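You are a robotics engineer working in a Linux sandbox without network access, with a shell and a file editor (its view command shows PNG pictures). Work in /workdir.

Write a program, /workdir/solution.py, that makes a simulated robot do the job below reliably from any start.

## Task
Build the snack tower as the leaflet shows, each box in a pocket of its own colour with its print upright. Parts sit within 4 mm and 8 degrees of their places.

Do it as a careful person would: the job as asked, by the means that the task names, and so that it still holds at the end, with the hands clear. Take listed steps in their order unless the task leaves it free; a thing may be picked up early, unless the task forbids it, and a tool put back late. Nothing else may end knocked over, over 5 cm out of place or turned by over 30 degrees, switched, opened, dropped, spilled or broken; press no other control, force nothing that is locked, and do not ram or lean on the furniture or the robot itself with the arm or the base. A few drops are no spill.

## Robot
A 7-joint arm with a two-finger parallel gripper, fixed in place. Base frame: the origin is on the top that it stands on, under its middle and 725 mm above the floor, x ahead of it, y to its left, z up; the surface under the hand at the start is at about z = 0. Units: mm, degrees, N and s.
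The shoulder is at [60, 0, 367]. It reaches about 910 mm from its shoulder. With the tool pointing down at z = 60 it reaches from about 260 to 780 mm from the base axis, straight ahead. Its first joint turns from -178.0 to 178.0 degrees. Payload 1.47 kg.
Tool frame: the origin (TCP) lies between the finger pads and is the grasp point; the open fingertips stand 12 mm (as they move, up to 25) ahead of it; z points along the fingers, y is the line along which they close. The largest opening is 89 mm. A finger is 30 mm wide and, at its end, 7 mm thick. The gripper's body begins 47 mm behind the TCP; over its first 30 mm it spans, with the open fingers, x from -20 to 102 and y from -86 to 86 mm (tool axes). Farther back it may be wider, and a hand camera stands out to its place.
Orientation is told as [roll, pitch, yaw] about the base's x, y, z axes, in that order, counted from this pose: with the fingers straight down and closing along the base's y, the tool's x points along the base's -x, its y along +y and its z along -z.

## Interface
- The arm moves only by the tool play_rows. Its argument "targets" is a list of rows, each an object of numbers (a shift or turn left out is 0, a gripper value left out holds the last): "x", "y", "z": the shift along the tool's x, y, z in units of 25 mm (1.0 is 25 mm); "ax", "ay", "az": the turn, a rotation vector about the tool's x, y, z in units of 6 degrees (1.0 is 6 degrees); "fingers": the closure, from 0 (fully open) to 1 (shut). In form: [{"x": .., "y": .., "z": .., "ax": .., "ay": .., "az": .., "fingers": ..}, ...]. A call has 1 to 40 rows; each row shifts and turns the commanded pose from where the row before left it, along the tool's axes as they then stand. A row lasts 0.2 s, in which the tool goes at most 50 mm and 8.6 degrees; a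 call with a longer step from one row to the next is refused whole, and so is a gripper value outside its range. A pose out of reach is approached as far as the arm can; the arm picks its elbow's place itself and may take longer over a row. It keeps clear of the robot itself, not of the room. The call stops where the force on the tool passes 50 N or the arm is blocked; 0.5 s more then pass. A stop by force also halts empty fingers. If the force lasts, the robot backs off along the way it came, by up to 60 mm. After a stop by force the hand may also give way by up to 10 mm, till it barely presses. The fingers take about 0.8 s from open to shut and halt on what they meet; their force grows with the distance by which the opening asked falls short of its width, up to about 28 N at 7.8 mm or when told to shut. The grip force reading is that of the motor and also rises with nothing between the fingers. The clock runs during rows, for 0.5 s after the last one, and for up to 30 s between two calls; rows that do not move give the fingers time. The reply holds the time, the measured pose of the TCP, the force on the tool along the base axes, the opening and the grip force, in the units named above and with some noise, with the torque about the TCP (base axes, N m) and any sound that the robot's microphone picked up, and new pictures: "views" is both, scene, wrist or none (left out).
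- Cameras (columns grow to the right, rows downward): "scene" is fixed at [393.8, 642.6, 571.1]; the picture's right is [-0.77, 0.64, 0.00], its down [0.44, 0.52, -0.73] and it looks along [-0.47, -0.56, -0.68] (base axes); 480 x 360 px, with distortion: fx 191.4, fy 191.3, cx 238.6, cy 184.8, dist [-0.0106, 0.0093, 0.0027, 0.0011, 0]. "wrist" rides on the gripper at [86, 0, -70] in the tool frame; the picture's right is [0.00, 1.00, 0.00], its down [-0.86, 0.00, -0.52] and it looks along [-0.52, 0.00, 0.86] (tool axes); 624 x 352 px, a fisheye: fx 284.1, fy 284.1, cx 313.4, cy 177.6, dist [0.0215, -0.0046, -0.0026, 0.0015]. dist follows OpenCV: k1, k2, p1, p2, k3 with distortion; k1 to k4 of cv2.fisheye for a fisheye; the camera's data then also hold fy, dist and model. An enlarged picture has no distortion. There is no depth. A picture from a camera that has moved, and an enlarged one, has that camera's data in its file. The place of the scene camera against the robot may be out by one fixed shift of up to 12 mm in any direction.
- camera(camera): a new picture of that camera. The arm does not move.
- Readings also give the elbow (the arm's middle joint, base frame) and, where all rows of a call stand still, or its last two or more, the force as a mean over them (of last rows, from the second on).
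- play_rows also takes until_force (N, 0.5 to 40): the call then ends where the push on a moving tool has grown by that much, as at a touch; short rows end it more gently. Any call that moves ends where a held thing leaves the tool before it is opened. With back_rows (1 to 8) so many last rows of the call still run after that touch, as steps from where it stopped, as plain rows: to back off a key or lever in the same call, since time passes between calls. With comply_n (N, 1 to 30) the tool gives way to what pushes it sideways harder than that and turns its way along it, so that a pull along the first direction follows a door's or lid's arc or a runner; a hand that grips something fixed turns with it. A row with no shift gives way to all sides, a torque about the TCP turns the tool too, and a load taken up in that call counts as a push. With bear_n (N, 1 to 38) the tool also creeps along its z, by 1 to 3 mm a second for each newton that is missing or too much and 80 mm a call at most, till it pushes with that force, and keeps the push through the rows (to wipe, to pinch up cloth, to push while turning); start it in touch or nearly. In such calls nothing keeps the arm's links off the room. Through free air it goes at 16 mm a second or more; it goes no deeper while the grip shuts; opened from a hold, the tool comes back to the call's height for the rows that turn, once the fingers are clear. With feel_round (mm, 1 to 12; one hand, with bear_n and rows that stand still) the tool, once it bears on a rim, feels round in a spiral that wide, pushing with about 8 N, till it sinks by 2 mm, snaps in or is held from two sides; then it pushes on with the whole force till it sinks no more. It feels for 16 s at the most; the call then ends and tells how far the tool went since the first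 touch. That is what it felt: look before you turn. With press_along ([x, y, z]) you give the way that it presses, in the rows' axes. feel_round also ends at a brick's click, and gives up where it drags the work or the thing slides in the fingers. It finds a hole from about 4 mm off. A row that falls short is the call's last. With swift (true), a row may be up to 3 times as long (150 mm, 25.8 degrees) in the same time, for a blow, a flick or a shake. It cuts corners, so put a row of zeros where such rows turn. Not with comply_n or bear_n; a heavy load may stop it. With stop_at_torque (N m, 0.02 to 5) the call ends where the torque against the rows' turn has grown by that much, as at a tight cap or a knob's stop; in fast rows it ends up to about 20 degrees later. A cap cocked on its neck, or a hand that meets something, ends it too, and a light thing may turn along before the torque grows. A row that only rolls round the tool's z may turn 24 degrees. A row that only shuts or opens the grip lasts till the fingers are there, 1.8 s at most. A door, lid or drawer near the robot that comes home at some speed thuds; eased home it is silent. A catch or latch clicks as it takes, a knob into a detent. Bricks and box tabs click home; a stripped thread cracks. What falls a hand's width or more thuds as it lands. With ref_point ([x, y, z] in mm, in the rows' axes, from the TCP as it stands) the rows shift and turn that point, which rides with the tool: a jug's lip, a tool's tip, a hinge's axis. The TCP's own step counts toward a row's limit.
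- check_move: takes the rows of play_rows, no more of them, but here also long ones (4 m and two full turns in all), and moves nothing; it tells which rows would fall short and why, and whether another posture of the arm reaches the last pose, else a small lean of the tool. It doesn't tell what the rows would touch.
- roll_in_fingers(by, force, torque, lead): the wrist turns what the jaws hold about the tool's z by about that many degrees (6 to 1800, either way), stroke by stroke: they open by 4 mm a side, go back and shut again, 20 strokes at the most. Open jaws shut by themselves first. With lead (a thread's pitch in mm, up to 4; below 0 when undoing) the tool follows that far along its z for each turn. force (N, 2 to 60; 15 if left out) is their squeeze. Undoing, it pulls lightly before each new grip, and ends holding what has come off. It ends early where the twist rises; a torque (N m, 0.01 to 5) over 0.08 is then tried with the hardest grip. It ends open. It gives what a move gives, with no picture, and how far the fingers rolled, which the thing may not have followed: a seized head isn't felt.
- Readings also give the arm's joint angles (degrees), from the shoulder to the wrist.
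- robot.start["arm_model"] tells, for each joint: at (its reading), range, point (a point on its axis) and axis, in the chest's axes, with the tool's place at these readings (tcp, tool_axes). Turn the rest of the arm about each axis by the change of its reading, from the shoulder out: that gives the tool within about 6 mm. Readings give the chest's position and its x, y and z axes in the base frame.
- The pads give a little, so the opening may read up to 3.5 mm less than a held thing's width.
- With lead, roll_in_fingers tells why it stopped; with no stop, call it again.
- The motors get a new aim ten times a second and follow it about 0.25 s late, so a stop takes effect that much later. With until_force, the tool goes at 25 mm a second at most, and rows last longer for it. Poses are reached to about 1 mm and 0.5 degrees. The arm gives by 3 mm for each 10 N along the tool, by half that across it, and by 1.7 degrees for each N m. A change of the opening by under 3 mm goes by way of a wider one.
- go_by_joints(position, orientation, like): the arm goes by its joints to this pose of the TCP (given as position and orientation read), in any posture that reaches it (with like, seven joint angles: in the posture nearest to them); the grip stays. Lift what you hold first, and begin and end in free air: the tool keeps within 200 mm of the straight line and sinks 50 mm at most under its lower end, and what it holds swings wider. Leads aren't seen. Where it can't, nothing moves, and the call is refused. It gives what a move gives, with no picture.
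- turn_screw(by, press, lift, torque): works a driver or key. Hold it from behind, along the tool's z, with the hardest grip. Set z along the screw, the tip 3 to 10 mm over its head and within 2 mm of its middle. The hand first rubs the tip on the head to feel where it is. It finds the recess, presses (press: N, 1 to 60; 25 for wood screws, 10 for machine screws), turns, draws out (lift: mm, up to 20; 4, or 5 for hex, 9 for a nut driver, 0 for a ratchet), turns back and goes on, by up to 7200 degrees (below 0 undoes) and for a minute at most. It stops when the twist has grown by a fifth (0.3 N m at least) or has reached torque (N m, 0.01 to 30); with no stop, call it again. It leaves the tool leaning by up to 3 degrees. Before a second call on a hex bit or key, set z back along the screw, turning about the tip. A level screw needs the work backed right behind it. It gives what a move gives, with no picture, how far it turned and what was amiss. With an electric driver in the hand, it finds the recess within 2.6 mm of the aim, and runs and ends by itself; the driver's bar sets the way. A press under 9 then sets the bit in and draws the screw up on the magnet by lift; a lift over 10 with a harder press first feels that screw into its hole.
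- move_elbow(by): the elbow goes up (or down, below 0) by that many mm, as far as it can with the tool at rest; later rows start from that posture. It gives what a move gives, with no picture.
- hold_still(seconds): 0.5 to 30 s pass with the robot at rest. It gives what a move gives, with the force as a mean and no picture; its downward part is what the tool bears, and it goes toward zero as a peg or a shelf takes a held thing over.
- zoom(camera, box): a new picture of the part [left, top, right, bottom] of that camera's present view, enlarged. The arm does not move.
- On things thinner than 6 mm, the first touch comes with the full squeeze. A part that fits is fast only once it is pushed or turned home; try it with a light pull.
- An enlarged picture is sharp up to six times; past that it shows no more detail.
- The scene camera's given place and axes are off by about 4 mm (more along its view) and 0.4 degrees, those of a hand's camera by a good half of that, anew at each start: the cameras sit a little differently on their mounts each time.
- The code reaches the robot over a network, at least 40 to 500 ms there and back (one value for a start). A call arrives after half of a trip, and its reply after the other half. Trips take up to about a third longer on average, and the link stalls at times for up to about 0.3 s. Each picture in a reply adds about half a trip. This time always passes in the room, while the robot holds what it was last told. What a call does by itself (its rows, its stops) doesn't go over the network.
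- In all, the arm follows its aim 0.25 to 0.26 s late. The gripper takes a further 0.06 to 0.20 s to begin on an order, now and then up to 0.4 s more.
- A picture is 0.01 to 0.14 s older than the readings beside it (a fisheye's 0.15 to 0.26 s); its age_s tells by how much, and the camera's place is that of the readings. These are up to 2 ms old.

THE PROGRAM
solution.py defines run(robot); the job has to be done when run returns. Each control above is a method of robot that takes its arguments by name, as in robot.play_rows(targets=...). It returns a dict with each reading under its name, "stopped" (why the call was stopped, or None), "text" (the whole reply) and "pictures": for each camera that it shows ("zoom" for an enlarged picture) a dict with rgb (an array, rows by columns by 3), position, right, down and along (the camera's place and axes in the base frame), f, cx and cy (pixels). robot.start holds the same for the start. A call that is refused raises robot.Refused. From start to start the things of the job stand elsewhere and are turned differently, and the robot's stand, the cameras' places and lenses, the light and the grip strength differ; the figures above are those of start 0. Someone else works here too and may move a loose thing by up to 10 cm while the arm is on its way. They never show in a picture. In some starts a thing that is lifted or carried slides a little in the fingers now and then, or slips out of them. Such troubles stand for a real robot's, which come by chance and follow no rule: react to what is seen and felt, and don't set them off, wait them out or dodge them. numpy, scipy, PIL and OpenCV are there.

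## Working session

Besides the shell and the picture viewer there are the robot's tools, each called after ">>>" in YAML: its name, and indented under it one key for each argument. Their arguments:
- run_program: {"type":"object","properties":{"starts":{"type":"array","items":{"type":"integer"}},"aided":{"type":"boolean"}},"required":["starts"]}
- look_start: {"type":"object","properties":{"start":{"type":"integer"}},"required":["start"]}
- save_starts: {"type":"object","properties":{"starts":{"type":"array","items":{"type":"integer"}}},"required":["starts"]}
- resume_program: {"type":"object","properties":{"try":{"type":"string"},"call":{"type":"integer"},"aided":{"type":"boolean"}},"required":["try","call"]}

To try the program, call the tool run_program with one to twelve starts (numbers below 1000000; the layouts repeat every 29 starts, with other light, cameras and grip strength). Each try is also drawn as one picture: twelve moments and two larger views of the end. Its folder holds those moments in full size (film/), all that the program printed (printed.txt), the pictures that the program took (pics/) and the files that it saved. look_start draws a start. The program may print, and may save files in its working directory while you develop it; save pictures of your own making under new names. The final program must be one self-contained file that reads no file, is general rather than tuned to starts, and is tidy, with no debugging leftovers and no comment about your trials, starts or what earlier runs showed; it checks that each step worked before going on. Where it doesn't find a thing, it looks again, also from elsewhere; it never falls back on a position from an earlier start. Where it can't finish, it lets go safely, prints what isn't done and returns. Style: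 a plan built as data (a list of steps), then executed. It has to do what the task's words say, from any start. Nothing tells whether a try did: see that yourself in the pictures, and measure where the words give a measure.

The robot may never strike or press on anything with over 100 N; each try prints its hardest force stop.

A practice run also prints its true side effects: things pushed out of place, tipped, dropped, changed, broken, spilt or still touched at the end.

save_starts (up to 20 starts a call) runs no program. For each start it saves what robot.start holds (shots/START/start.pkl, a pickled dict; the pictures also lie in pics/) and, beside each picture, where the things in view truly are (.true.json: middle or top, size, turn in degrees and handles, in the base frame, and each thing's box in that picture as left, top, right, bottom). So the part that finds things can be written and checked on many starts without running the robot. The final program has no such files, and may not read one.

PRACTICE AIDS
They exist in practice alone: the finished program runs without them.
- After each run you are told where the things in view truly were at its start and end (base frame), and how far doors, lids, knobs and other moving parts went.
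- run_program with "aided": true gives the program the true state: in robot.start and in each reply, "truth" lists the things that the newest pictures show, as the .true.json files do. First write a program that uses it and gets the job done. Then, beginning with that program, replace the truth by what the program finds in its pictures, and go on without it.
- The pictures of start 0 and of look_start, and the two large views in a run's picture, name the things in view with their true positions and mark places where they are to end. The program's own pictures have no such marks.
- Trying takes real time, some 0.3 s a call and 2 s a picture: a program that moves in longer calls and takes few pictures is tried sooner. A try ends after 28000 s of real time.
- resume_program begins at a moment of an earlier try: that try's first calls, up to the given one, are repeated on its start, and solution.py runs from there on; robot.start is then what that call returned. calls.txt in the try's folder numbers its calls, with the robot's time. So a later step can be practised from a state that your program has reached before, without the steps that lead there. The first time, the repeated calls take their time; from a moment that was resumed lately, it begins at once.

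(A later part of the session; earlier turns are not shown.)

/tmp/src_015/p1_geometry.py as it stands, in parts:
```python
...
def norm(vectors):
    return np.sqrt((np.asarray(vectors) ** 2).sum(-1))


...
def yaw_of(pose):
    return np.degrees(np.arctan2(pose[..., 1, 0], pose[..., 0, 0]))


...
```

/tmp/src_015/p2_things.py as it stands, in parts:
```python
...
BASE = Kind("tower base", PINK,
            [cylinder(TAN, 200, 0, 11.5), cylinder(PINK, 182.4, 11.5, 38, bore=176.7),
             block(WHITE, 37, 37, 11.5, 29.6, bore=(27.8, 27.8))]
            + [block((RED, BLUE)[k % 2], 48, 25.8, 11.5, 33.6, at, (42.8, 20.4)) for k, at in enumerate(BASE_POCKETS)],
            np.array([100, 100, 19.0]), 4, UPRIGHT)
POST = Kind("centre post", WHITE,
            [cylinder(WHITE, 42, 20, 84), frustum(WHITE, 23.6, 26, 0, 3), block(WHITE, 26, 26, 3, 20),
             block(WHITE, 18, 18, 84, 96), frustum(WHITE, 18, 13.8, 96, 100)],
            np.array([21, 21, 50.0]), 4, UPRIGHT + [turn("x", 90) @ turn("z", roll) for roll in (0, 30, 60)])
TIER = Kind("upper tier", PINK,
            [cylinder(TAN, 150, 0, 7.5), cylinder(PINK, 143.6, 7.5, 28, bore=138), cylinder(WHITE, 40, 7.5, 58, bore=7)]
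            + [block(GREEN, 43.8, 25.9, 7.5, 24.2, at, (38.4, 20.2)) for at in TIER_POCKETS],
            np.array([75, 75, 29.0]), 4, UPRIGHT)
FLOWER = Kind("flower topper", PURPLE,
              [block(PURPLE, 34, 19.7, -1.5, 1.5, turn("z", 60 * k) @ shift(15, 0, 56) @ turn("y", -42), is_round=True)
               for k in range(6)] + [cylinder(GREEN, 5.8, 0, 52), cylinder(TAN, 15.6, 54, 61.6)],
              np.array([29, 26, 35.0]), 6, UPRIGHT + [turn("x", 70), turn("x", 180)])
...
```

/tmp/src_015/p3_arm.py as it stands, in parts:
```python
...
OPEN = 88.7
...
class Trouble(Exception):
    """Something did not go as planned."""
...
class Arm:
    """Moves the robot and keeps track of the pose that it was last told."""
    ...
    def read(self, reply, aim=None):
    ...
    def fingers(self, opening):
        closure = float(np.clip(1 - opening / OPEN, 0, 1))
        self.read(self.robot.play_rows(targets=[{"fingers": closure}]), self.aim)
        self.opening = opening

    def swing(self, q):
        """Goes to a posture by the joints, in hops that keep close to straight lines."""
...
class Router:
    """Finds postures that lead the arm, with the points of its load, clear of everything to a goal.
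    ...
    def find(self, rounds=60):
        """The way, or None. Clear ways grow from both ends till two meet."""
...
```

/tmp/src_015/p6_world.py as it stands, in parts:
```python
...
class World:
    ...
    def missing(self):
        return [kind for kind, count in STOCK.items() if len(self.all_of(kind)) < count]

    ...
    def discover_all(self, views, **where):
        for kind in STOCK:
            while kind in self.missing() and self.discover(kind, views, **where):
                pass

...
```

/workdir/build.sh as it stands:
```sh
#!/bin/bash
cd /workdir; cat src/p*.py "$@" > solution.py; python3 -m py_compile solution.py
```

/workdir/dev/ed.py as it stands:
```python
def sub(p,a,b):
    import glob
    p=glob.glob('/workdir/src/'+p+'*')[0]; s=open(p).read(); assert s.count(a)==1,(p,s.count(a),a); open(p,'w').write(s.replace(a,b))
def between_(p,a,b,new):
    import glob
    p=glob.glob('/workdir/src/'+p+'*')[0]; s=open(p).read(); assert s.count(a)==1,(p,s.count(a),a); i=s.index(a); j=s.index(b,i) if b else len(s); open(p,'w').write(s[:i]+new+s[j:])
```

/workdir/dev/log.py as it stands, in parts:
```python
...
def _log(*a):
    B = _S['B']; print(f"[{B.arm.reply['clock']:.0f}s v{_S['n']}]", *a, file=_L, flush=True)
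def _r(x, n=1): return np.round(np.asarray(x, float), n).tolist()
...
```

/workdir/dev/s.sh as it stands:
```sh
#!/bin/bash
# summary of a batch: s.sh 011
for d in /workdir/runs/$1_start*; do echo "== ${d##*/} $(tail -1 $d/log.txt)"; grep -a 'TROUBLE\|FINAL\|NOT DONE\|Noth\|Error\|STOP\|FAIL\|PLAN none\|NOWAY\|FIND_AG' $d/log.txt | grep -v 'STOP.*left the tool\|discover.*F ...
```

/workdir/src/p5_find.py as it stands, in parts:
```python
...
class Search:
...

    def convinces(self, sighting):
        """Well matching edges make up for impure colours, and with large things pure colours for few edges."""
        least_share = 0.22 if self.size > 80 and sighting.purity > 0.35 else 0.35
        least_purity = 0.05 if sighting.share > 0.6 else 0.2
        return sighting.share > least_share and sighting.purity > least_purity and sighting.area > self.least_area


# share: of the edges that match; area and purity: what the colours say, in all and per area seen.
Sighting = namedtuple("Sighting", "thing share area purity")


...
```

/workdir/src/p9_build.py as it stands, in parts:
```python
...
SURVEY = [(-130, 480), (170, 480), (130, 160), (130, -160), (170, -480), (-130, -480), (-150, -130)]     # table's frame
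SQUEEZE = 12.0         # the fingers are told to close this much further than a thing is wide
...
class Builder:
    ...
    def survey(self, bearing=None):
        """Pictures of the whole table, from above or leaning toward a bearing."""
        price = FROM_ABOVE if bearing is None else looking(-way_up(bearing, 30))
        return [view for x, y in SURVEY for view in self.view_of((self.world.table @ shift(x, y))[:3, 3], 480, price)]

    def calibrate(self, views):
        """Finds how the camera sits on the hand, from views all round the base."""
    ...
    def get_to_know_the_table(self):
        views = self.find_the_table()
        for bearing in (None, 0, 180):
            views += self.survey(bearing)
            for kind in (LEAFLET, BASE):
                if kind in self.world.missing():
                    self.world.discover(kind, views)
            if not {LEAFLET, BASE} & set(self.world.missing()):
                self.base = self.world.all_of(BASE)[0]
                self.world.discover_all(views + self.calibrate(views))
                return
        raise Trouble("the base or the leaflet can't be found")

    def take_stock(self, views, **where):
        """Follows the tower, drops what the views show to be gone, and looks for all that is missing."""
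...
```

View /tmp/m.png

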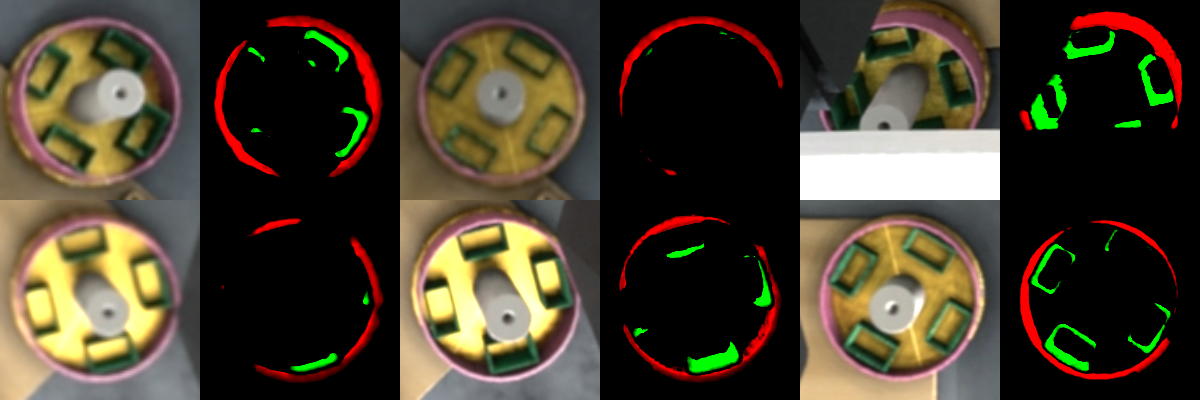

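```bash
cd /workdir; cat > /tmp/e.py <<'E'
exec(open('/workdir/dev/ed.py').read())
between_('p5','    def convinces(self, sighting):','# share: of the edges','''    def convinces(self, sighting):
        """Well matching edges make up for impure colours, and with large things pure colours for few edges."""
        if self.kind in (BASE, TIER) and sighting.share > 0.35:     # their many thin walls blur into their floors
            return sighting.purity > -0.3 and sighting.area != 0
        least_share = 0.2 if self.size > 80 and sighting.purity > 0.3 else 0.35
        least_purity = 0.05 if sighting.share > 0.6 else 0.2
        return sighting.share > least_share and sighting.purity > least_purity and sighting.area > self.least_area


''')
sub('p9','''                self.world.discover_all(views + self.calibrate(views))
                return
''','''                self.world.discover_all(views + self.calibrate(views))
                if self.world.missing():
                    self.world.discover_all(views[-len(SURVEY):] + self.survey(yaw_of(self.world.table) + 180))
                return
''')
E
python3 /tmp/e.py; grep -a "v1[0-9]\]\|v2[0-9]\]" runs/015_start47/log.txt | grep -av "discover [rbgw]" | cut -c1-170 | head -30
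```

```text
[47s v11] discover leaflet leafle[593.0, 83.0, 132.0]t0 [0.47, 574314.69, 0.82] 3.1s
[47s v11] discover tower base tower [307.0, 82.0, 19.0]t0 [0.49, 36587.11, 0.47] 2.4s
[61s v13]   JOINTS [77.0, -2.0, 16.0, 144.0, -24.0, 90.0, -160.0] like [93.0, -1.0, 0.0, 144.0, -25.0, 90.0, -160.0]
[65s v14]   JOINTS [-45.0, -1.0, -17.0, 147.0, 41.0, 84.0, -124.0] like [-61.0, -1.0, -0.0, 147.0, 41.0, 85.0, -125.0]
[70s v15] lens [3.04, 2.7, 0.9] [0.08, -0.12, -0.06] [0.99, 1.0, 1.08] [0.68, 1694.0] table [300.0, 60.0] 0.0
[70s v15] discover upper tier FAIL upper [22.0, 14.0, 29.0]t0 [0.05, 0.0, 0.0] 5.8s
[70s v15] discover flower topper flower[232.0, -254.0, 43.0]t0 [0.86, 6670.37, 0.61] 4.9s
[70s v15] discover centre post centre[248.0, -413.0, 50.0]t0 [0.4, 14295.77, 0.8] 6.0s
[103s v16]   track centre[248.0, -413.0, 50.0]t0 False [0.17, 92.0] moved [0.0, 0.0]  ERR[-265.9, -1008.8, -0.0] tilt0.0/0 yaw41.9
[103s v16] forget centre[248.0, -413.0, 50.0]t0
[103s v16] TROUBLE the centre post isn't where it was
[116s v19]   track tower [308.0, 80.0, 19.0]t0 None [0.0, 0.0] moved [0.0, 0.0]  ERR[-0.3, -0.1, -0.0] tilt0.2/0 yaw0.0
[116s v19] discover upper tier upper [247.0, -413.0, 35.0]t5L [0.82, 7941.85, 0.43] 0.6s
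[116s v19] discover centre post FAIL centre[-29.0, -144.0, 45.0]t88L [0.5, 139.51, 0.71] 3.7s
[116s v19] discover centre post FAIL centre[-18.0, -155.0, 56.0]t89L [0.51, 155.36, 0.75] 8.1s
[157s v26]   track tower [308.0, 80.0, 19.0]t0 True [0.67, 2021.0] moved [0.2, 0.2]  ERR[-0.4, -0.0, 0.1] tilt0.2/0 yaw-0.2
[157s v26] discover centre post centre[514.0, 596.0, 50.0]t0 [0.79, 5383.55, 0.8] 3.5s
[173s v27]   track centre[514.0, 596.0, 50.0]t0 True [0.94, 92.0] moved [0.1, 0.1]  ERR[0.2, 0.5, -0.0] tilt0.0/0 yaw-0.3
[173s v27] PLAN centre[514.0, 596.0, 50.0]t0 cost 1.2 w42 lean 15/15 to [308.0, 80.0, 12.0] t0 0.3s
[181s v28]   track centre[515.0, 596.0, 50.0]t0 True [0.84, 175.0] moved [0.5, 0.4]  ERR[0.6, 0.1, -0.0] tilt0.0/0 yaw-0.7
[201s v28]   JOINTS [24.0, -3.0, -6.0, 158.0, 1.0, 40.0, 2.0] like [17.0, -3.0, -0.0, 158.0, 1.0, 40.0, 2.0]
[203s v29]   hold [0.83, 124.0] d [0.8, -1.4, -0.9] [-0.2, 0.3, -0.2] w 42.0  ERR[0.4, 1.0, 0.0] tilt0.2/0 yaw-0.1
[203s v29]   track tower [308.0, 81.0, 19.0]t0 True [0.95, 366.0] moved [0.6, 0.2]  ERR[-0.2, 0.5, 0.1] tilt0.2/0 yaw-0.0
[203s v29]   carrier [0.95, 366.0] d [0.0, 0.0]  ERR[-0.2, 0.5, 0.2] tilt0.2/0 yaw-0.0
```

```bash
cd /workdir; cat > dev/inject.py <<'E'


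# ======== development only: let go of the carried thing now and then
_rng = np.random.default_rng(int(time.time() * 1e6) % 2 ** 31); _S['drops'] = 0
_travel = Arm.travel
def _travel2(s, zones, goal, load=None, risk=None):
    B = _S['B']
    if load is None or _S['drops'] >= 3 or _rng.uniform() > {POST: .3, TIER: .3, FLOWER: .3}.get(B.held.kind, .13): return _travel(s, zones, goal, load, risk)
    way = Router(s, zones, goal, load, risk).find()
    if way is None: raise Trouble('no clear way')
    L = np.r_[0, np.cumsum(norm(np.diff(way, axis=0)))]; u = min(_rng.uniform(0, 1.3), 1) * L[-1]
    for q, l in zip(way[1:], L[1:]):
        if l < u: s.swing(q)
    s.swing(np.array([np.interp(u, L, np.array(way)[:, k]) for k in range(7)]))
    w = s.opening; s.fingers(min(w + 8, OPEN)); s.fingers(w - SQUEEZE); s.opening = w; _S['drops'] += 1
    _log('TROUBLE-INJECT', B.held.kind.name, _r(u / L[-1], 2), _r((s.pose @ B.hold)[:3, 3], 0))
    raise Trouble('injected')
Arm.travel = _travel2
E
./build.sh dev/log.py dev/inject.py; rm -rf /tmp/src_016; cp -r src /tmp/src_016
```

```text
(no output)
```

>>> run_program:
  starts: [30,31,33,34,35,36,37,40,41,45,46,48]
  aided: true

```text
start 30: the program ran to its end; ended at 966 s after 587 calls; force stops 0; side effects: none; picture: runs/016_start30/film.png
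truly, at the start (base frame, mm): tower base middle [274.0, -348.0, 19.0], turned -80.0 degrees; centre post middle [354.0, -70.0, 58.0], turned 79.0 degrees; red wafer box middle [172.0, -210.0, 9.0], turned 140.0 degrees; blue wafer box middle [256.0, 34.0, 48.0], turned -130.0 degrees; red wafer box middle [237.0, -109.0, 48.0], turned -132.0 degrees; blue wafer box middle [569.0, 146.0, 40.0], turned 27.0 degrees; red wafer box middle [406.0, -101.0, 48.0], turned 65.0 degrees; blue wafer box middle [595.0, 49.0, 40.0], turned 81.0 degrees; red wafer box middle [533.0, -69.0, 40.0], turned 116.0 degrees; blue wafer box middle [378.0, 198.0, 40.0], turned 73.0 degrees; green mint box middle [456.0, -350.0, 28.0], turned -87.0 degrees; green mint box middle [147.0, -540.0, 18.0], turned -77.0 degrees; green mint box middle [413.0, -554.0, 36.0], turned 20.0 degrees; green mint box middle [344.0, -589.0, 36.0], turned 165.0 degrees; upper tier middle [430.0, -749.0, 37.0], turned -123.0 degrees; flower topper middle [114.0, -554.0, 35.0], turned 137.0 degrees
truly, at the end (base frame, mm): tower base middle [275.0, -348.0, 19.0], turned -80.0 degrees; centre post middle [275.0, -347.0, 62.0], turned 10.0 degrees; red wafer box middle [207.0, -361.0, 52.0], turned -80.0 degrees; blue wafer box middle [237.0, -404.0, 52.0], turned 145.0 degrees; red wafer box middle [342.0, -335.0, 52.0], turned -80.0 degrees; blue wafer box middle [330.0, -387.0, 52.0], turned 56.0 degrees; red wafer box middle [287.0, -415.0, 52.0], turned 10.0 degrees; green mint box middle [285.0, -398.0, 132.0], turned -170.0 degrees; green mint box middle [265.0, -297.0, 132.0], turned 11.0 degrees; green mint box middle [225.0, -357.0, 132.0], turned -78.0 degrees; green mint box middle [325.0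, -338.0, 132.0], turned 101.0 degrees; upper tier middle [275.0, -347.0, 125.0], turned 11.0 degrees; flower topper middle [275.0, -347.0, 167.0], turned 71.0 degrees; tier board middle [314.0, -651.0, 16.0], turned -96.0 degrees; snack tower leaflet middle [593.0, -320.0, 133.0], turned -90.0 degrees

start 31: the program ran to its end; ended at 896 s after 556 calls; force stops 0; side effects: none; picture: runs/016_start31/film.png
truly, at the start (base frame, mm): tower base middle [308.0, -320.0, 19.0], turned -90.0 degrees; centre post middle [348.0, 73.0, 58.0], turned -136.0 degrees; red wafer box middle [332.0, -116.0, 48.0], turned -69.0 degrees; blue wafer box middle [445.0, 168.0, 40.0], turned 21.0 degrees; red wafer box middle [258.0, -175.0, 40.0], turned 171.0 degrees; blue wafer box middle [330.0, -178.0, 40.0], turned -155.0 degrees; red wafer box middle [259.0, -101.0, 48.0], turned -146.0 degrees; blue wafer box middle [517.0, -36.0, 40.0], turned 85.0 degrees; red wafer box middle [442.0, -194.0, 40.0], turned -71.0 degrees; blue wafer box middle [481.0, 30.0, 40.0], turned 78.0 degrees; green mint box middle [173.0, -407.0, 28.0], turned -109.0 degrees; green mint box middle [148.0, -726.0, 9.0], turned -100.0 degrees; green mint box middle [348.0, -627.0, 36.0], turned -155.0 degrees; green mint box middle [432.0, -463.0, 28.0], turned -124.0 degrees; upper tier middle [334.0, -784.0, 37.0], turned 61.0 degrees; flower topper middle [249.0, -467.0, 35.0], turned 102.0 degrees
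truly, at the end (base frame, mm): tower base middle [308.0, -320.0, 19.0], turned -90.0 degrees; centre post middle [309.0, -320.0, 62.0], turned -180.0 degrees; red wafer box middle [309.0, -388.0, 52.0], turned -1.0 degrees; blue wafer box middle [259.0, -368.0, 52.0], turned -44.0 degrees; blue wafer box middle [357.0, -368.0, 52.0], turned -135.0 degrees; red wafer box middle [377.0, -320.0, 52.0], turned -90.0 degrees; green mint box middle [360.0, -319.0, 132.0], turned 90.0 degrees; green mint box middle [258.0, -320.0, 132.0], turned 90.0 degrees; green mint box middle [309.0, -270.0, 132.0], turned 0.0 degrees; green mint box middle [308.0, -371.0, 132.0], turned -179.0 degrees; upper tier middle [309.0, -320.0, 125.0], turned -90.0 degrees; flower topper middle [309.0, -322.0, 167.0], turned 150.0 degrees; snack tower leaflet middle [593.0, -320.0, 133.0], turned -90.0 degrees; tier board middle [328.0, -654.0, 16.0], turned -98.0 degrees

start 33: the program ran to its end; ended at 1234 s after 741 calls; force stops 0; side effects: none; picture: runs/016_start33/film.png
truly, at the start (base frame, mm): tower base middle [336.0, -323.0, 19.0], turned -7.0 degrees; centre post middle [133.0, -307.0, 50.0], turned 103.0 degrees; red wafer box middle [403.0, 164.0, 40.0], turned 140.0 degrees; blue wafer box middle [402.0, -124.0, 48.0], turned 170.0 degrees; red wafer box middle [169.0, 163.0, 40.0], turned -177.0 degrees; blue wafer box middle [131.0, -390.0, 40.0], turned -64.0 degrees; red wafer box middle [427.0, 46.0, 48.0], turned 104.0 degrees; blue wafer box middle [370.0, 191.0, 9.0], turned -29.0 degrees; red wafer box middle [350.0, -173.0, 40.0], turned -54.0 degrees; blue wafer box middle [257.0, 83.0, 48.0], turned -60.0 degrees; green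 mint box middle [194.0, -398.0, 28.0], turned 113.0 degrees; green mint box middle [109.0, -600.0, 28.0], turned 101.0 degrees; green mint box middle [69.0, -462.0, 28.0], turned 90.0 degrees; green mint box middle [150.0, -452.0, 28.0], turned 18.0 degrees; upper tier middle [401.0, -715.0, 37.0], turned 134.0 degrees; flower topper middle [452.0, -501.0, 35.0], turned -178.0 degrees
truly, at the end (base frame, mm): tower base middle [347.0, -297.0, 19.0], turned 8.0 degrees; centre post middle [347.0, -297.0, 62.0], turned -172.0 degrees; red wafer box middle [357.0, -364.0, 52.0], turned 7.0 degrees; blue wafer box middle [307.0, -351.0, 52.0], turned 143.0 degrees; red wafer box middle [280.0, -306.0, 52.0], turned 98.0 degrees; blue wafer box middle [401.0, -339.0, 52.0], turned -127.0 degrees; red wafer box middle [415.0, -288.0, 52.0], turned 98.0 degrees; blue wafer box middle [294.0, -256.0, 52.0], turned -127.0 degrees; green mint box middle [297.0, -304.0, 132.0], turned 97.0 degrees; green mint box middle [398.0, -292.0, 132.0], turned 97.0 degrees; green mint box middle [341.0, -248.0, 132.0], turned 7.0 degrees; green mint box middle [354.0, -349.0, 132.0], turned -173.0 degrees; upper tier middle [347.0, -298.0, 125.0], turned 7.0 degrees; flower topper middle [346.0, -298.0, 167.0], turned 97.0 degrees; snack tower leaflet middle [597.0, -301.0, 133.0], turned -89.0 degrees; tier board middle [298.0, -635.0, 16.0], turned -90.0 degrees

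start 34: the program ran to its end; ended at 1032 s after 575 calls; force stops 0; side effects: none; picture: runs/016_start34/film.png
truly, at the start (base frame, mm): tower base middle [323.0, -280.0, 19.0], turned 79.0 degrees; centre post middle [452.0, -73.0, 50.0], turned 13.0 degrees; red wafer box middle [466.0, 99.0, 40.0], turned -1.0 degrees; blue wafer box middle [335.0, 101.0, 48.0], turned 2.0 degrees; red wafer box middle [379.0, -126.0, 40.0], turned 37.0 degrees; blue wafer box middle [344.0, 48.0, 48.0], turned -149.0 degrees; red wafer box middle [479.0, 198.0, 9.0], turned 109.0 degrees; blue wafer box middle [589.0, 1.0, 40.0], turned 16.0 degrees; red wafer box middle [283.0, 232.0, 9.0], turned -12.0 degrees; blue wafer box middle [254.0, -80.0, 48.0], turned 4.0 degrees; green mint box middle [139.0, -285.0, 28.0], turned -99.0 degrees; green mint box middle [87.0, -343.0, 28.0], turned -95.0 degrees; green mint box middle [78.0, -290.0, 28.0], turned 85.0 degrees; green mint box middle [136.0, -565.0, 18.0], turned -177.0 degrees; upper tier middle [438.0, -618.0, 37.0], turned -64.0 degrees; flower topper middle [158.0, -727.0, 35.0], turned -112.0 degrees
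truly, at the end (base frame, mm): tower base middle [323.0, -280.0, 19.0], turned 79.0 degrees; centre post middle [323.0, -281.0, 62.0], turned 78.0 degrees; red wafer box middle [389.0, -294.0, 52.0], turned -102.0 degrees; blue wafer box middle [284.0, -224.0, 52.0], turned 35.0 degrees; red wafer box middle [310.0, -347.0, 52.0], turned 169.0 degrees; blue wafer box middle [379.0, -242.0, 52.0], turned 125.0 degrees; red wafer box middle [336.0, -214.0, 52.0], turned -11.0 degrees; blue wafer box middle [360.0, -337.0, 52.0], turned 34.0 degrees; red wafer box middle [256.0, -268.0, 52.0], turned -100.0 degrees; blue wafer box middle [266.0, -318.0, 52.0], turned -56.0 degrees; green mint box middle [273.0, -271.0, 132.0], turned -101.0 degrees; green mint box middle [333.0, -232.0, 132.0], turned -12.0 degrees; green mint box middle [313.0, -330.0, 132.0], turned 167.0 degrees; green mint box middle [373.0, -292.0, 132.0], turned -102.0 degrees; upper tier middle [323.0, -281.0, 125.0], turned 78.0 degrees; flower topper middle [323.0, -281.0, 167.0], turned 108.0 degrees

start 35: the program ran to its end; ended at 1268 s after 704 calls; force stops 0; side effects: none; picture: runs/016_start35/film.png
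truly, at the start (base frame, mm): tower base middle [423.0, 64.0, 19.0], turned -43.0 degrees; centre post middle [246.0, 549.0, 50.0], turned -29.0 degrees; red wafer box middle [215.0, 117.0, 40.0], turned -53.0 degrees; blue wafer box middle [209.0, 392.0, 48.0], turned -78.0 degrees; red wafer box middle [56.0, 316.0, 48.0], turned 141.0 degrees; blue wafer box middle [159.0, 306.0, 48.0], turned -69.0 degrees; red wafer box middle [345.0, 370.0, 20.0], turned -134.0 degrees; blue wafer box middle [168.0, 225.0, 48.0], turned 79.0 degrees; red wafer box middle [288.0, 180.0, 40.0], turned -166.0 degrees; blue wafer box middle [367.0, 239.0, 9.0], turned 49.0 degrees; green mint box middle [301.0, -38.0, 28.0], turned 87.0 degrees; green mint box middle [366.0, -146.0, 28.0], turned 14.0 degrees; green mint box middle [751.0, 83.0, 28.0], turned -36.0 degrees; green mint box middle [614.0, -331.0, 36.0], turned -81.0 degrees; upper tier middle [697.0, -198.0, 37.0], turned -135.0 degrees; flower topper middle [502.0, -145.0, 43.0], turned 93.0 degrees
truly, at the end (base frame, mm): tower base middle [423.0, 64.0, 19.0], turned -43.0 degrees; centre post middle [423.0, 64.0, 62.0], turned 47.0 degrees; red wafer box middle [469.0, 114.0, 52.0], turned -43.0 degrees; blue wafer box middle [421.0, 132.0, 52.0], turned 2.0 degrees; red wafer box middle [372.0, 110.0, 52.0], turned 46.0 degrees; blue wafer box middle [490.0, 66.0, 52.0], turned -88.0 degrees; red wafer box middle [472.0, 18.0, 52.0], turned 45.0 degrees; blue wafer box middle [425.0, -3.0, 52.0], turned 2.0 degrees; red wafer box middle [377.0, 14.0, 52.0], turned 136.0 degrees; blue wafer box middle [355.0, 61.0, 52.0], turned 92.0 degrees; green mint box middle [388.0, 27.0, 132.0], turned 137.0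 degrees; green mint box middle [386.0, 99.0, 132.0], turned 47.0 degrees; green mint box middle [460.0, 29.0, 132.0], turned 47.0 degrees; green mint box middle [458.0, 101.0, 132.0], turned 137.0 degrees; upper tier middle [423.0, 64.0, 125.0], turned 137.0 degrees; flower topper middle [423.0, 64.0, 167.0], turned 136.0 degrees

start 36: the program ran to its end; ended at 1630 s after 887 calls; force stops 0; side effects: none; picture: runs/016_start36/film.png
truly, at the start (base frame, mm): tower base middle [475.0, 21.0, 19.0], turned -46.0 degrees; centre post middle [24.0, 265.0, 50.0], turned -4.0 degrees; red wafer box middle [267.0, 192.0, 48.0], turned 154.0 degrees; blue wafer box middle [190.0, 469.0, 40.0], turned -123.0 degrees; red wafer box middle [260.0, 316.0, 48.0], turned 80.0 degrees; blue wafer box middle [336.0, 360.0, 40.0], turned -168.0 degrees; red wafer box middle [378.0, 284.0, 40.0], turned 64.0 degrees; blue wafer box middle [379.0, 125.0, 40.0], turned -99.0 degrees; red wafer box middle [286.0, 42.0, 40.0], turned 64.0 degrees; blue wafer box middle [439.0, 223.0, 40.0], turned 138.0 degrees; green mint box middle [614.0, -440.0, 28.0], turned 126.0 degrees; green mint box middle [465.0, -363.0, 28.0], turned -15.0 degrees; green mint box middle [679.0, -15.0, 9.0], turned -146.0 degrees; green mint box middle [672.0, -435.0, 28.0], turned 166.0 degrees; upper tier middle [769.0, -283.0, 37.0], turned 63.0 degrees; flower topper middle [319.0, -200.0, 35.0], turned -110.0 degrees
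truly, at the end (base frame, mm): tower base middle [475.0, 21.0, 19.0], turned -46.0 degrees; centre post middle [475.0, 21.0, 62.0], turned -136.0 degrees; blue wafer box middle [407.0, 23.0, 52.0], turned 89.0 degrees; red wafer box middle [523.0, -27.0, 52.0], turned 42.0 degrees; blue wafer box middle [544.0, 19.0, 52.0], turned 91.0 degrees; red wafer box middle [525.0, 67.0, 52.0], turned 133.0 degrees; blue wafer box middle [473.0, -47.0, 52.0], turned 178.0 degrees; red wafer box middle [428.0, 70.0, 52.0], turned 44.0 degrees; blue wafer box middle [478.0, 89.0, 52.0], turned 178.0 degrees; green mint box middle [669.0, -397.0, 9.0], turned 119.0 degrees; green mint box middle [513.0, 55.0, 132.0], turned -46.0 degrees; green mint box middle [488.0, -370.0, 9.0], turned -50.0 degrees; green mint box middle [393.0, 395.0, 28.0], turned -30.0 degrees; upper tier middle [475.0, 20.0, 125.0], turned -46.0 degrees; flower topper middle [319.0, -200.0, 35.0], turned -110.0 degrees; snack tower leaflet middle [645.0, 193.0, 133.0], turned -45.0 degrees
NOT DONE: green boxes 
NOT DONE: flower into

start 37: the program ran to its end; ended at 765 s after 489 calls; force stops 0; side effects: none; picture: runs/016_start37/film.png
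truly, at the start (base frame, mm): tower base middle [305.0, -375.0, 19.0], turned 92.0 degrees; centre post middle [267.0, -57.0, 58.0], turned 105.0 degrees; red wafer box middle [370.0, 188.0, 40.0], turned 65.0 degrees; blue wafer box middle [261.0, 119.0, 48.0], turned -7.0 degrees; red wafer box middle [484.0, -48.0, 20.0], turned 141.0 degrees; blue wafer box middle [452.0, -197.0, 40.0], turned 77.0 degrees; red wafer box middle [290.0, 188.0, 40.0], turned 93.0 degrees; blue wafer box middle [255.0, 19.0, 48.0], turned 103.0 degrees; red wafer box middle [281.0, -209.0, 40.0], turned -134.0 degrees; blue wafer box middle [197.0, -193.0, 40.0], turned -92.0 degrees; green mint box middle [462.0, -410.0, 28.0], turned 94.0 degrees; green mint box middle [164.0, -354.0, 28.0], turned 91.0 degrees; green mint box middle [60.0, -657.0, 28.0], turned 105.0 degrees; green mint box middle [82.0, -506.0, 28.0], turned 147.0 degrees; upper tier middle [400.0, -759.0, 37.0], turned -74.0 degrees; flower topper middle [91.0, -434.0, 35.0], turned -48.0 degrees
truly, at the end (base frame, mm): tower base middle [305.0, -375.0, 19.0], turned 92.0 degrees; red wafer box middle [236.0, -378.0, 52.0], turned 92.0 degrees; blue wafer box middle [259.0, -425.0, 52.0], turned -43.0 degrees; red wafer box middle [372.0, -371.0, 52.0], turned -87.0 degrees; blue wafer box middle [351.0, -324.0, 52.0], turned 137.0 degrees; red wafer box middle [306.0, -443.0, 52.0], turned 2.0 degrees; blue wafer box middle [354.0, -421.0, 52.0], turned 47.0 degrees; red wafer box middle [303.0, -307.0, 52.0], turned 2.0 degrees; blue wafer box middle [254.0, -329.0, 52.0], turned -133.0 degrees; green mint box middle [306.0, -426.0, 132.0], turned -179.0 degrees; green mint box middle [302.0,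 -324.0, 132.0], turned 1.0 degrees; green mint box middle [355.0, -373.0, 132.0], turned -88.0 degrees; green mint box middle [253.0, -376.0, 132.0], turned -88.0 degrees; upper tier middle [304.0, -375.0, 125.0], turned 92.0 degrees; flower topper middle [304.0, -375.0, 167.0], turned 1.0 degrees; tier board middle [320.0, -662.0, 16.0], turned -86.0 degrees

start 40: the program ran to its end; ended at 1498 s after 938 calls; force stops 0; side effects: none; picture: runs/016_start40/film.png
truly, at the start (base frame, mm): tower base middle [337.0, 371.0, 19.0], turned 4.0 degrees; centre post middle [-181.0, 208.0, 50.0], turned 150.0 degrees; red wafer box middle [90.0, 335.0, 48.0], turned 155.0 degrees; blue wafer box middle [72.0, 264.0, 48.0], turned 174.0 degrees; red wafer box middle [184.0, 244.0, 9.0], turned -171.0 degrees; blue wafer box middle [-92.0, 269.0, 48.0], turned 168.0 degrees; red wafer box middle [207.0, 315.0, 9.0], turned 61.0 degrees; blue wafer box middle [50.0, 569.0, 40.0], turned 94.0 degrees; red wafer box middle [-95.0, 499.0, 20.0], turned 96.0 degrees; blue wafer box middle [133.0, 470.0, 40.0], turned -24.0 degrees; green mint box middle [629.0, 485.0, 18.0], turned -102.0 degrees; green mint box middle [502.0, 420.0, 36.0], turned -8.0 degrees; green mint box middle [651.0, 130.0, 9.0], turned -173.0 degrees; green mint box middle [373.0, 142.0, 28.0], turned -143.0 degrees; upper tier middle [722.0, 338.0, 37.0], turned -1.0 degrees; flower topper middle [540.0, 308.0, 43.0], turned -30.0 degrees
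truly, at the end (base frame, mm): tower base middle [337.0, 372.0, 19.0], turned 4.0 degrees; centre post middle [337.0, 371.0, 62.0], turned 94.0 degrees; red wafer box middle [341.0, 304.0, 52.0], turned -176.0 degrees; blue wafer box middle [292.0, 321.0, 52.0], turned 138.0 degrees; red wafer box middle [333.0, 439.0, 52.0], turned -176.0 degrees; red wafer box middle [269.0, 366.0, 52.0], turned 94.0 degrees; blue wafer box middle [381.0, 423.0, 52.0], turned 139.0 degrees; red wafer box middle [405.0, 376.0, 52.0], turned 93.0 degrees; blue wafer box middle [388.0, 326.0, 52.0], turned 48.0 degrees; green mint box middle [387.0, 373.0, 132.0], turned 93.0 degrees; green mint box middle [334.0, 422.0, 132.0], turned -177.0 degrees; green mint box middle [340.0, 320.0, 132.0], turned 3.0 degrees; green mint box middle [286.0, 368.0, 132.0], turned -87.0 degrees; upper tier middle [337.0, 371.0, 125.0], turned -177.0 degrees; flower topper middle [337.0, 371.0, 167.0], turned -26.0 degrees; snack tower leaflet middle [414.0, 596.0, 133.0], turned -1.0 degrees

start 41: the program ran to its end; ended at 1778 s after 878 calls; force stops 0; side effects: none; picture: runs/016_start41/film.png
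truly, at the start (base frame, mm): tower base middle [259.0, 182.0, 19.0], turned -90.0 degrees; centre post middle [393.0, 325.0, 50.0], turned -20.0 degrees; red wafer box middle [221.0, 623.0, 48.0], turned 8.0 degrees; blue wafer box middle [261.0, 325.0, 40.0], turned -131.0 degrees; red wafer box middle [490.0, 630.0, 9.0], turned -65.0 degrees; blue wafer box middle [352.0, 454.0, 48.0], turned -60.0 degrees; red wafer box middle [457.0, 399.0, 40.0], turned -112.0 degrees; blue wafer box middle [254.0, 539.0, 48.0], turned 77.0 degrees; red wafer box middle [485.0, 432.0, 9.0], turned -130.0 degrees; blue wafer box middle [155.0, 676.0, 40.0], turned -165.0 degrees; green mint box middle [423.0, 35.0, 28.0], turned 54.0 degrees; green mint box middle [271.0, -103.0, 36.0], turned 100.0 degrees; green mint box middle [145.0, -194.0, 9.0], turned 121.0 degrees; green mint box middle [143.0, -297.0, 9.0], turned -58.0 degrees; upper tier middle [440.0, -206.0, 37.0], turned 59.0 degrees; flower topper middle [325.0, 30.0, 35.0], turned -60.0 degrees
truly, at the end (base frame, mm): tower base middle [257.0, 180.0, 19.0], turned -90.0 degrees; centre post middle [253.0, 176.0, 64.0], turned -1.0 degrees; red wafer box middle [326.0, 180.0, 52.0], turned -90.0 degrees; blue wafer box middle [290.0, 213.0, 58.0], turned -45.0 degrees; red wafer box middle [190.0, 180.0, 52.0], turned 90.0 degrees; blue wafer box middle [210.0, 228.0, 52.0], turned 44.0 degrees; red wafer box middle [258.0, 247.0, 52.0], turned 0.0 degrees; blue wafer box middle [36.0, 472.0, 40.0], turned -91.0 degrees; red wafer box middle [256.0, 112.0, 52.0], turned 0.0 degrees; blue wafer box middle [304.0, 132.0, 52.0], turned 44.0 degrees; green mint box middle [423.0, 35.0, 28.0], turned 54.0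 degrees; green mint box middle [271.0, -103.0, 36.0], turned 100.0 degrees; green mint box middle [145.0, -194.0, 9.0], turned 121.0 degrees; green mint box middle [143.0, -297.0, 9.0], turned -58.0 degrees; upper tier middle [440.0, -206.0, 37.0], turned 59.0 degrees; flower topper middle [325.0, 30.0, 35.0], turned -60.0 degrees
NOT DONE: blue boxes i
NOT DONE: upper tier o
NOT DONE: green boxes 
NOT DONE: flower into

start 45: the program ran to its end; ended at 1015 s after 685 calls; force stops 0; side effects: none; picture: runs/016_start45/film.png
truly, at the start (base frame, mm): tower base middle [456.0, -11.0, 19.0], turned -46.0 degrees; centre post middle [386.0, 243.0, 50.0], turned 34.0 degrees; red wafer box middle [29.0, 291.0, 9.0], turned -149.0 degrees; blue wafer box middle [236.0, 488.0, 40.0], turned 80.0 degrees; red wafer box middle [383.0, 299.0, 9.0], turned -64.0 degrees; blue wafer box middle [368.0, 121.0, 40.0], turned -117.0 degrees; red wafer box middle [290.0, 98.0, 48.0], turned -134.0 degrees; blue wafer box middle [289.0, 17.0, 40.0], turned -40.0 degrees; red wafer box middle [369.0, 395.0, 40.0], turned 121.0 degrees; blue wafer box middle [466.0, 171.0, 40.0], turned -24.0 degrees; green mint box middle [495.0, -314.0, 28.0], turned 144.0 degrees; green mint box middle [311.0, -96.0, 28.0], turned -21.0 degrees; green mint box middle [790.0, -412.0, 28.0], turned -143.0 degrees; green mint box middle [644.0, -442.0, 28.0], turned -131.0 degrees; upper tier middle [754.0, -158.0, 37.0], turned -24.0 degrees; flower topper middle [264.0, -183.0, 35.0], turned 75.0 degrees
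truly, at the end (base frame, mm): tower base middle [457.0, -11.0, 19.0], turned -46.0 degrees; centre post middle [457.0, -11.0, 62.0], turned -136.0 degrees; red wafer box middle [505.0, 36.0, 52.0], turned -46.0 degrees; blue wafer box middle [524.0, -12.0, 52.0], turned 89.0 degrees; blue wafer box middle [458.0, 58.0, 52.0], turned -1.0 degrees; red wafer box middle [409.0, 38.0, 52.0], turned -136.0 degrees; blue wafer box middle [455.0, -79.0, 52.0], turned 0.0 degrees; red wafer box middle [505.0, -60.0, 52.0], turned -137.0 degrees; blue wafer box middle [389.0, -10.0, 52.0], turned 88.0 degrees; green mint box middle [494.0, 24.0, 132.0], turned -46.0 degrees; green mint box middle [422.0, 26.0, 132.0], turned 43.0 degrees; green mint box middle [420.0, -46.0, 132.0], turned 133.0 degrees; green mint box middle [493.0, -48.0, 132.0], turned 43.0 degrees; upper tier middle [457.0, -10.0, 125.0], turned 133.0 degrees; flower topper middle [457.0, -11.0, 167.0], turned -77.0 degrees; tier board middle [654.0, -193.0, 16.0], turned -45.0 degrees

start 46: the program ran to its end; ended at 1218 s after 777 calls; force stops 0; side effects: none; picture: runs/016_start46/film.png
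truly, at the start (base frame, mm): tower base middle [213.0, -284.0, 19.0], turned -2.0 degrees; centre post middle [281.0, 229.0, 50.0], turned -67.0 degrees; red wafer box middle [562.0, 9.0, 40.0], turned 95.0 degrees; blue wafer box middle [474.0, -14.0, 40.0], turned -116.0 degrees; red wafer box middle [426.0, 43.0, 48.0], turned 30.0 degrees; blue wafer box middle [306.0, -165.0, 20.0], turned 89.0 degrees; red wafer box middle [493.0, 59.0, 40.0], turned -65.0 degrees; blue wafer box middle [469.0, 190.0, 40.0], turned 6.0 degrees; red wafer box middle [461.0, -248.0, 40.0], turned -81.0 degrees; blue wafer box middle [171.0, -145.0, 40.0], turned 46.0 degrees; green mint box middle [246.0, -496.0, 36.0], turned 120.0 degrees; green mint box middle [194.0, -768.0, 28.0], turned 15.0 degrees; green mint box middle [85.0, -578.0, 28.0], turned -30.0 degrees; green mint box middle [294.0, -494.0, 36.0], turned 88.0 degrees; upper tier middle [367.0, -648.0, 37.0], turned 39.0 degrees; flower topper middle [363.0, -452.0, 43.0], turned -42.0 degrees
truly, at the end (base frame, mm): tower base middle [214.0, -284.0, 19.0], turned -1.0 degrees; centre post middle [213.0, -283.0, 62.0], turned 179.0 degrees; red wafer box middle [216.0, -216.0, 52.0], turned -2.0 degrees; blue wafer box middle [260.0, -332.0, 52.0], turned -137.0 degrees; red wafer box middle [281.0, -285.0, 52.0], turned 89.0 degrees; blue wafer box middle [167.0, -233.0, 52.0], turned -136.0 degrees; blue wafer box middle [263.0, -237.0, 52.0], turned 134.0 degrees; red wafer box middle [213.0, -352.0, 52.0], turned -2.0 degrees; blue wafer box middle [164.0, -331.0, 52.0], turned -47.0 degrees; green mint box middle [163.0, -283.0, 132.0], turned -91.0 degrees; green mint box middle [213.0, -335.0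, 132.0], turned 179.0 degrees; green mint box middle [264.0, -285.0, 132.0], turned -91.0 degrees; green mint box middle [213.0, -232.0, 132.0], turned -2.0 degrees; upper tier middle [213.0, -284.0, 125.0], turned 179.0 degrees; flower topper middle [214.0, -283.0, 167.0], turned -61.0 degrees; tier board middle [298.0, -585.0, 16.0], turned -90.0 degrees

start 48: the program ran to its end; ended at 1062 s after 635 calls; force stops 0; side effects: none; picture: runs/016_start48/film.png
truly, at the start (base frame, mm): tower base middle [360.0, 279.0, 19.0], turned 92.0 degrees; centre post middle [-161.0, 487.0, 50.0], turned -65.0 degrees; red wafer box middle [68.0, 485.0, 9.0], turned 36.0 degrees; blue wafer box middle [32.0, 423.0, 48.0], turned -143.0 degrees; red wafer box middle [-12.0, 504.0, 40.0], turned 105.0 degrees; blue wafer box middle [273.0, 145.0, 40.0], turned -177.0 degrees; red wafer box middle [387.0, 116.0, 40.0], turned -32.0 degrees; blue wafer box middle [-106.0, 483.0, 9.0], turned 18.0 degrees; red wafer box middle [-184.0, 265.0, 40.0], turned -109.0 degrees; blue wafer box middle [180.0, 406.0, 40.0], turned -125.0 degrees; green mint box middle [423.0, 443.0, 28.0], turned 68.0 degrees; green mint box middle [565.0, 92.0, 28.0], turned -115.0 degrees; green mint box middle [860.0, 257.0, 28.0], turned -113.0 degrees; green mint box middle [642.0, 73.0, 28.0], turned 4.0 degrees; upper tier middle [703.0, 389.0, 37.0], turned -20.0 degrees; flower topper middle [570.0, 206.0, 43.0], turned -169.0 degrees
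truly, at the end (base frame, mm): tower base middle [360.0, 279.0, 19.0], turned 92.0 degrees; centre post middle [360.0, 279.0, 62.0], turned 2.0 degrees; red wafer box middle [291.0, 276.0, 52.0], turned -88.0 degrees; blue wafer box middle [409.0, 232.0, 52.0], turned 48.0 degrees; red wafer box middle [428.0, 281.0, 52.0], turned 91.0 degrees; blue wafer box middle [311.0, 326.0, 52.0], turned -133.0 degrees; red wafer box middle [359.0, 347.0, 52.0], turned 1.0 degrees; red wafer box middle [363.0, 212.0, 52.0], turned -178.0 degrees; blue wafer box middle [407.0, 329.0, 52.0], turned -43.0 degrees; green mint box middle [412.0, 281.0, 132.0], turned -90.0 degrees; green mint box middle [310.0, 278.0, 132.0], turned 90.0 degrees; green mint box middle [359.0, 331.0, 132.0], turned -179.0 degrees; green mint box middle [361.0, 228.0, 132.0], turned 1.0 degrees; upper tier middle [360.0, 279.0, 125.0], turned 91.0 degrees; flower topper middle [361.0, 279.0, 167.0], turned -120.0 degrees; tier board middle [635.0, 298.0, 16.0], turned 0.0 degrees
```

```bash
cd /workdir; dev/s.sh 016 150 26 | grep -v "TROUBLE injected\|FINAL\|NOT DONE"
```

```text
== 016_start30 [966s v120] END real 2151 cpu 227
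[149s v22] TROUBLE-INJECT red wafer box 0.4 [445.0, -244.0, 85.0]
[374s v48] TROUBLE-INJECT blue wafer box 0.78 [359.0, -155.0, 67.0]
[898s v108] T flower topper isn't where it was
== 016_start31 [895s v110] END real 2065 cpu 191
[666s v77] TROUBLE-INJECT green mint box 0.72 [345.0, -435.0, 180.0]
[708s v82] TROUBLE-INJECT green mint box 0.24 [273.0, -604.0, 46.0]
[782s v93] T green mint box isn't where it was
== 016_start33 [1233s v148] END real 2583 cpu 274
[245s v32] TROUBLE-INJECT red wafer box 0.84 [450.0, -256.0, 57.0]
[709s v82] TROUBLE-INJECT green mint box 1.0 [388.0, -328.0, 144.0]
[722s v85] FIND_AGAIN tower [337.0, -322.0, 19.0]t0 [0.0, 0.0]  ERR[1.4, -0.4, 0.4] tilt0.2/0 yaw0.7
[763s v88] T tower isn't as it was
[876s v101] T tower isn't as it was
[916s v107] T green mint box isn't where it was
[1001s v119] T green mint box isn't where it was
[1121s v132] TROUBLE-INJECT green mint box 1.0 [297.0, -304.0, 144.0]
== 016_start34 [1031s v116] END real 2256 cpu 217
[225s v27] TROUBLE-INJECT red wafer box 0.26 [453.0, 26.0, 39.0]
[388s v44] TROUBLE-INJECT red wafer box 0.87 [287.0, -160.0, 69.0]
[725s v79] TROUBLE-INJECT upper tier 0.05 [424.0, -612.0, 40.0]
== 016_start35 [1267s v145] END real 2531 cpu 283
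[135s v17] TROUBLE-INJECT centre post 0.57 [272.0, 363.0, 54.0]
[193s v23] TROUBLE-INJECT centre post 0.58 [462.0, 331.0, 198.0]
[217s v28] PLAN none centre[364.0, 302.0, 21.0]t90 0.2s
[217s v28] T centre post can't be taken
[225s v30] PLAN none centre[363.0, 302.0, 21.0]t90 0.2s
[225s v30] T centre post can't be taken
[354s v42] PLAN none centre[363.0, 302.0, 21.0]t90 0.2s
[363s v44] PLAN none centre[364.0, 302.0, 21.0]t90 0.2s
[728s v82] TROUBLE-INJECT blue wafer box 0.23 [187.0, 442.0, 47.0]
== 016_start36 [1629s v193] END real 3346 cpu 359
[132s v17] TROUBLE-INJECT centre post 0.68 [447.0, 186.0, 110.0]
[350s v42] TROUBLE-INJECT red wafer box 0.74 [421.0, 169.0, 57.0]
[474s v53] TROUBLE-INJECT red wafer box 1.0 [318.0, 468.0, 30.0]
[865s v98] T held thing left the tool
[881s v101] FIND_AGAIN tower [475.0, 21.0, 19.0]t0 [1.7, 90.4]  ERR[-0.2, -0.5, 0.0] tilt0.0/0 yaw0.3
[976s v109] T tower isn't as it was
[1029s v117] T green mint box has shifted
[1093s v123] T tower isn't as it was
[1116s v126] FIND_AGAIN tower [476.0, 21.0, 19.0]t0 [0.0, 0.0]  ERR[1.0, -0.3, 0.2] tilt0.2/0 yaw0.0
[1131s v128] T green mint box isn't where it was
[1143s v131] FIND_AGAIN tower [476.0, 21.0, 19.0]t0 [0.0, 0.0]  ERR[1.0, -0.3, 0.2] tilt0.2/0 yaw0.0
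[1158s v133] T green mint box has shifted
[1166s v135] T green mint box isn't where it was
[1177s v138] FIND_AGAIN tower [475.0, 22.0, 19.0]t0 [1.7, 90.2]  ERR[0.2, 1.1, -0.0] tilt0.0/0 yaw-0.1
[1212s v144] FIND_AGAIN tower [475.0, 22.0, 19.0]t0 [0.0, 0.0]  ERR[0.2, 1.1, -0.0] tilt0.0/0 yaw-0.1
[1246s v147] T arm fell short
[1265s v150] FIND_AGAIN tower [475.0, 22.0, 19.0]t0 [0.0, 0.0]  ERR[0.2, 1.1, -0.0] tilt0.0/0 yaw-0.1
[1360s v163] FIND_AGAIN tower [475.0, 22.0, 19.0]t0 [0.1, 89.8]  ERR[0.1, 1.1, 0.0] tilt0.0/0 yaw0.1
[1379s v167] FIND_AGAIN tower [476.0, 22.0, 19.0]t0 [0.8, 0.6]  ERR[0.9, 1.1, -0.0] tilt0.0/0 yaw-0.6
[1504s v180] FIND_AGAIN tower [476.0, 22.0, 19.0]t0 [0.0, 0.0]  ERR[0.9, 1.1, -0.0] tilt0.0/0 yaw-0.6
== 016_start37 [764s v99] END real 1833 cpu 187
== 016_start40 [1497s v151] END real 2931 cpu 299
[219s v22] TROUBLE-INJECT red wafer box 1.0 [340.0, 304.0, 63.0]
[272s v30] T hand has no room, as the part lies in it
[556s v40] T red wafer box doesn't go in
[652s v50] TROUBLE-INJECT red wafer box 0.49 [495.0, 207.0, 46.0]
[885s v75] TROUBLE-INJECT blue wafer box 0.37 [-81.0, 464.0, 63.0]
[972s v85] T held thing left the tool
[1293s v122] T held thing left the tool
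[1328s v128] T green mint box isn't where it was
== 016_start41 [1778s v149] END real 3264 cpu 292
[608s v58] TROUBLE-INJECT blue wafer box 0.99 [308.0, 233.0, 111.0]
[684s v64] TROUBLE lowering: stopped in row 7: the force on the tool changed by as much as was asked
[804s v74] TROUBLE lowering: stopped in row 7: the force on the tool changed by as much as was asked
[881s v79] TROUBLE-INJECT blue wafer box 0.22 [299.0, 332.0, 127.0]
[1106s v96] TROUBLE-INJECT blue wafer box 0.87 [3.0, 508.0, 106.0]
== 016_start45 [1014s v115] END real 2201 cpu 224
[131s v17] TROUBLE-INJECT centre post 1.0 [456.0, -12.0, 51.0]
[260s v33] T red wafer box isn't where it was
[820s v89] TROUBLE-INJECT green mint box 0.1 [768.0, -393.0, 32.0]
== 016_start46 [1218s v142] END real 2516 cpu 277
[246s v27] TROUBLE-INJECT red wafer box 0.85 [427.0, -180.0, 89.0]
[439s v49] TROUBLE-INJECT blue wafer box 0.15 [494.0, 166.0, 55.0]
[585s v65] T held thing left the tool
[773s v86] T held thing left the tool
== 016_start48 [1061s v132] END real 2281 cpu 248
[142s v17] TROUBLE-INJECT centre post 1.0 [361.0, 280.0, 53.0]
[269s v32] TROUBLE-INJECT red wafer box 0.81 [419.0, 342.0, 90.0]
[393s v50] T red wafer box isn't where it was
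[782s v95] TROUBLE-INJECT upper tier 0.33 [730.0, 247.0, 72.0]
```

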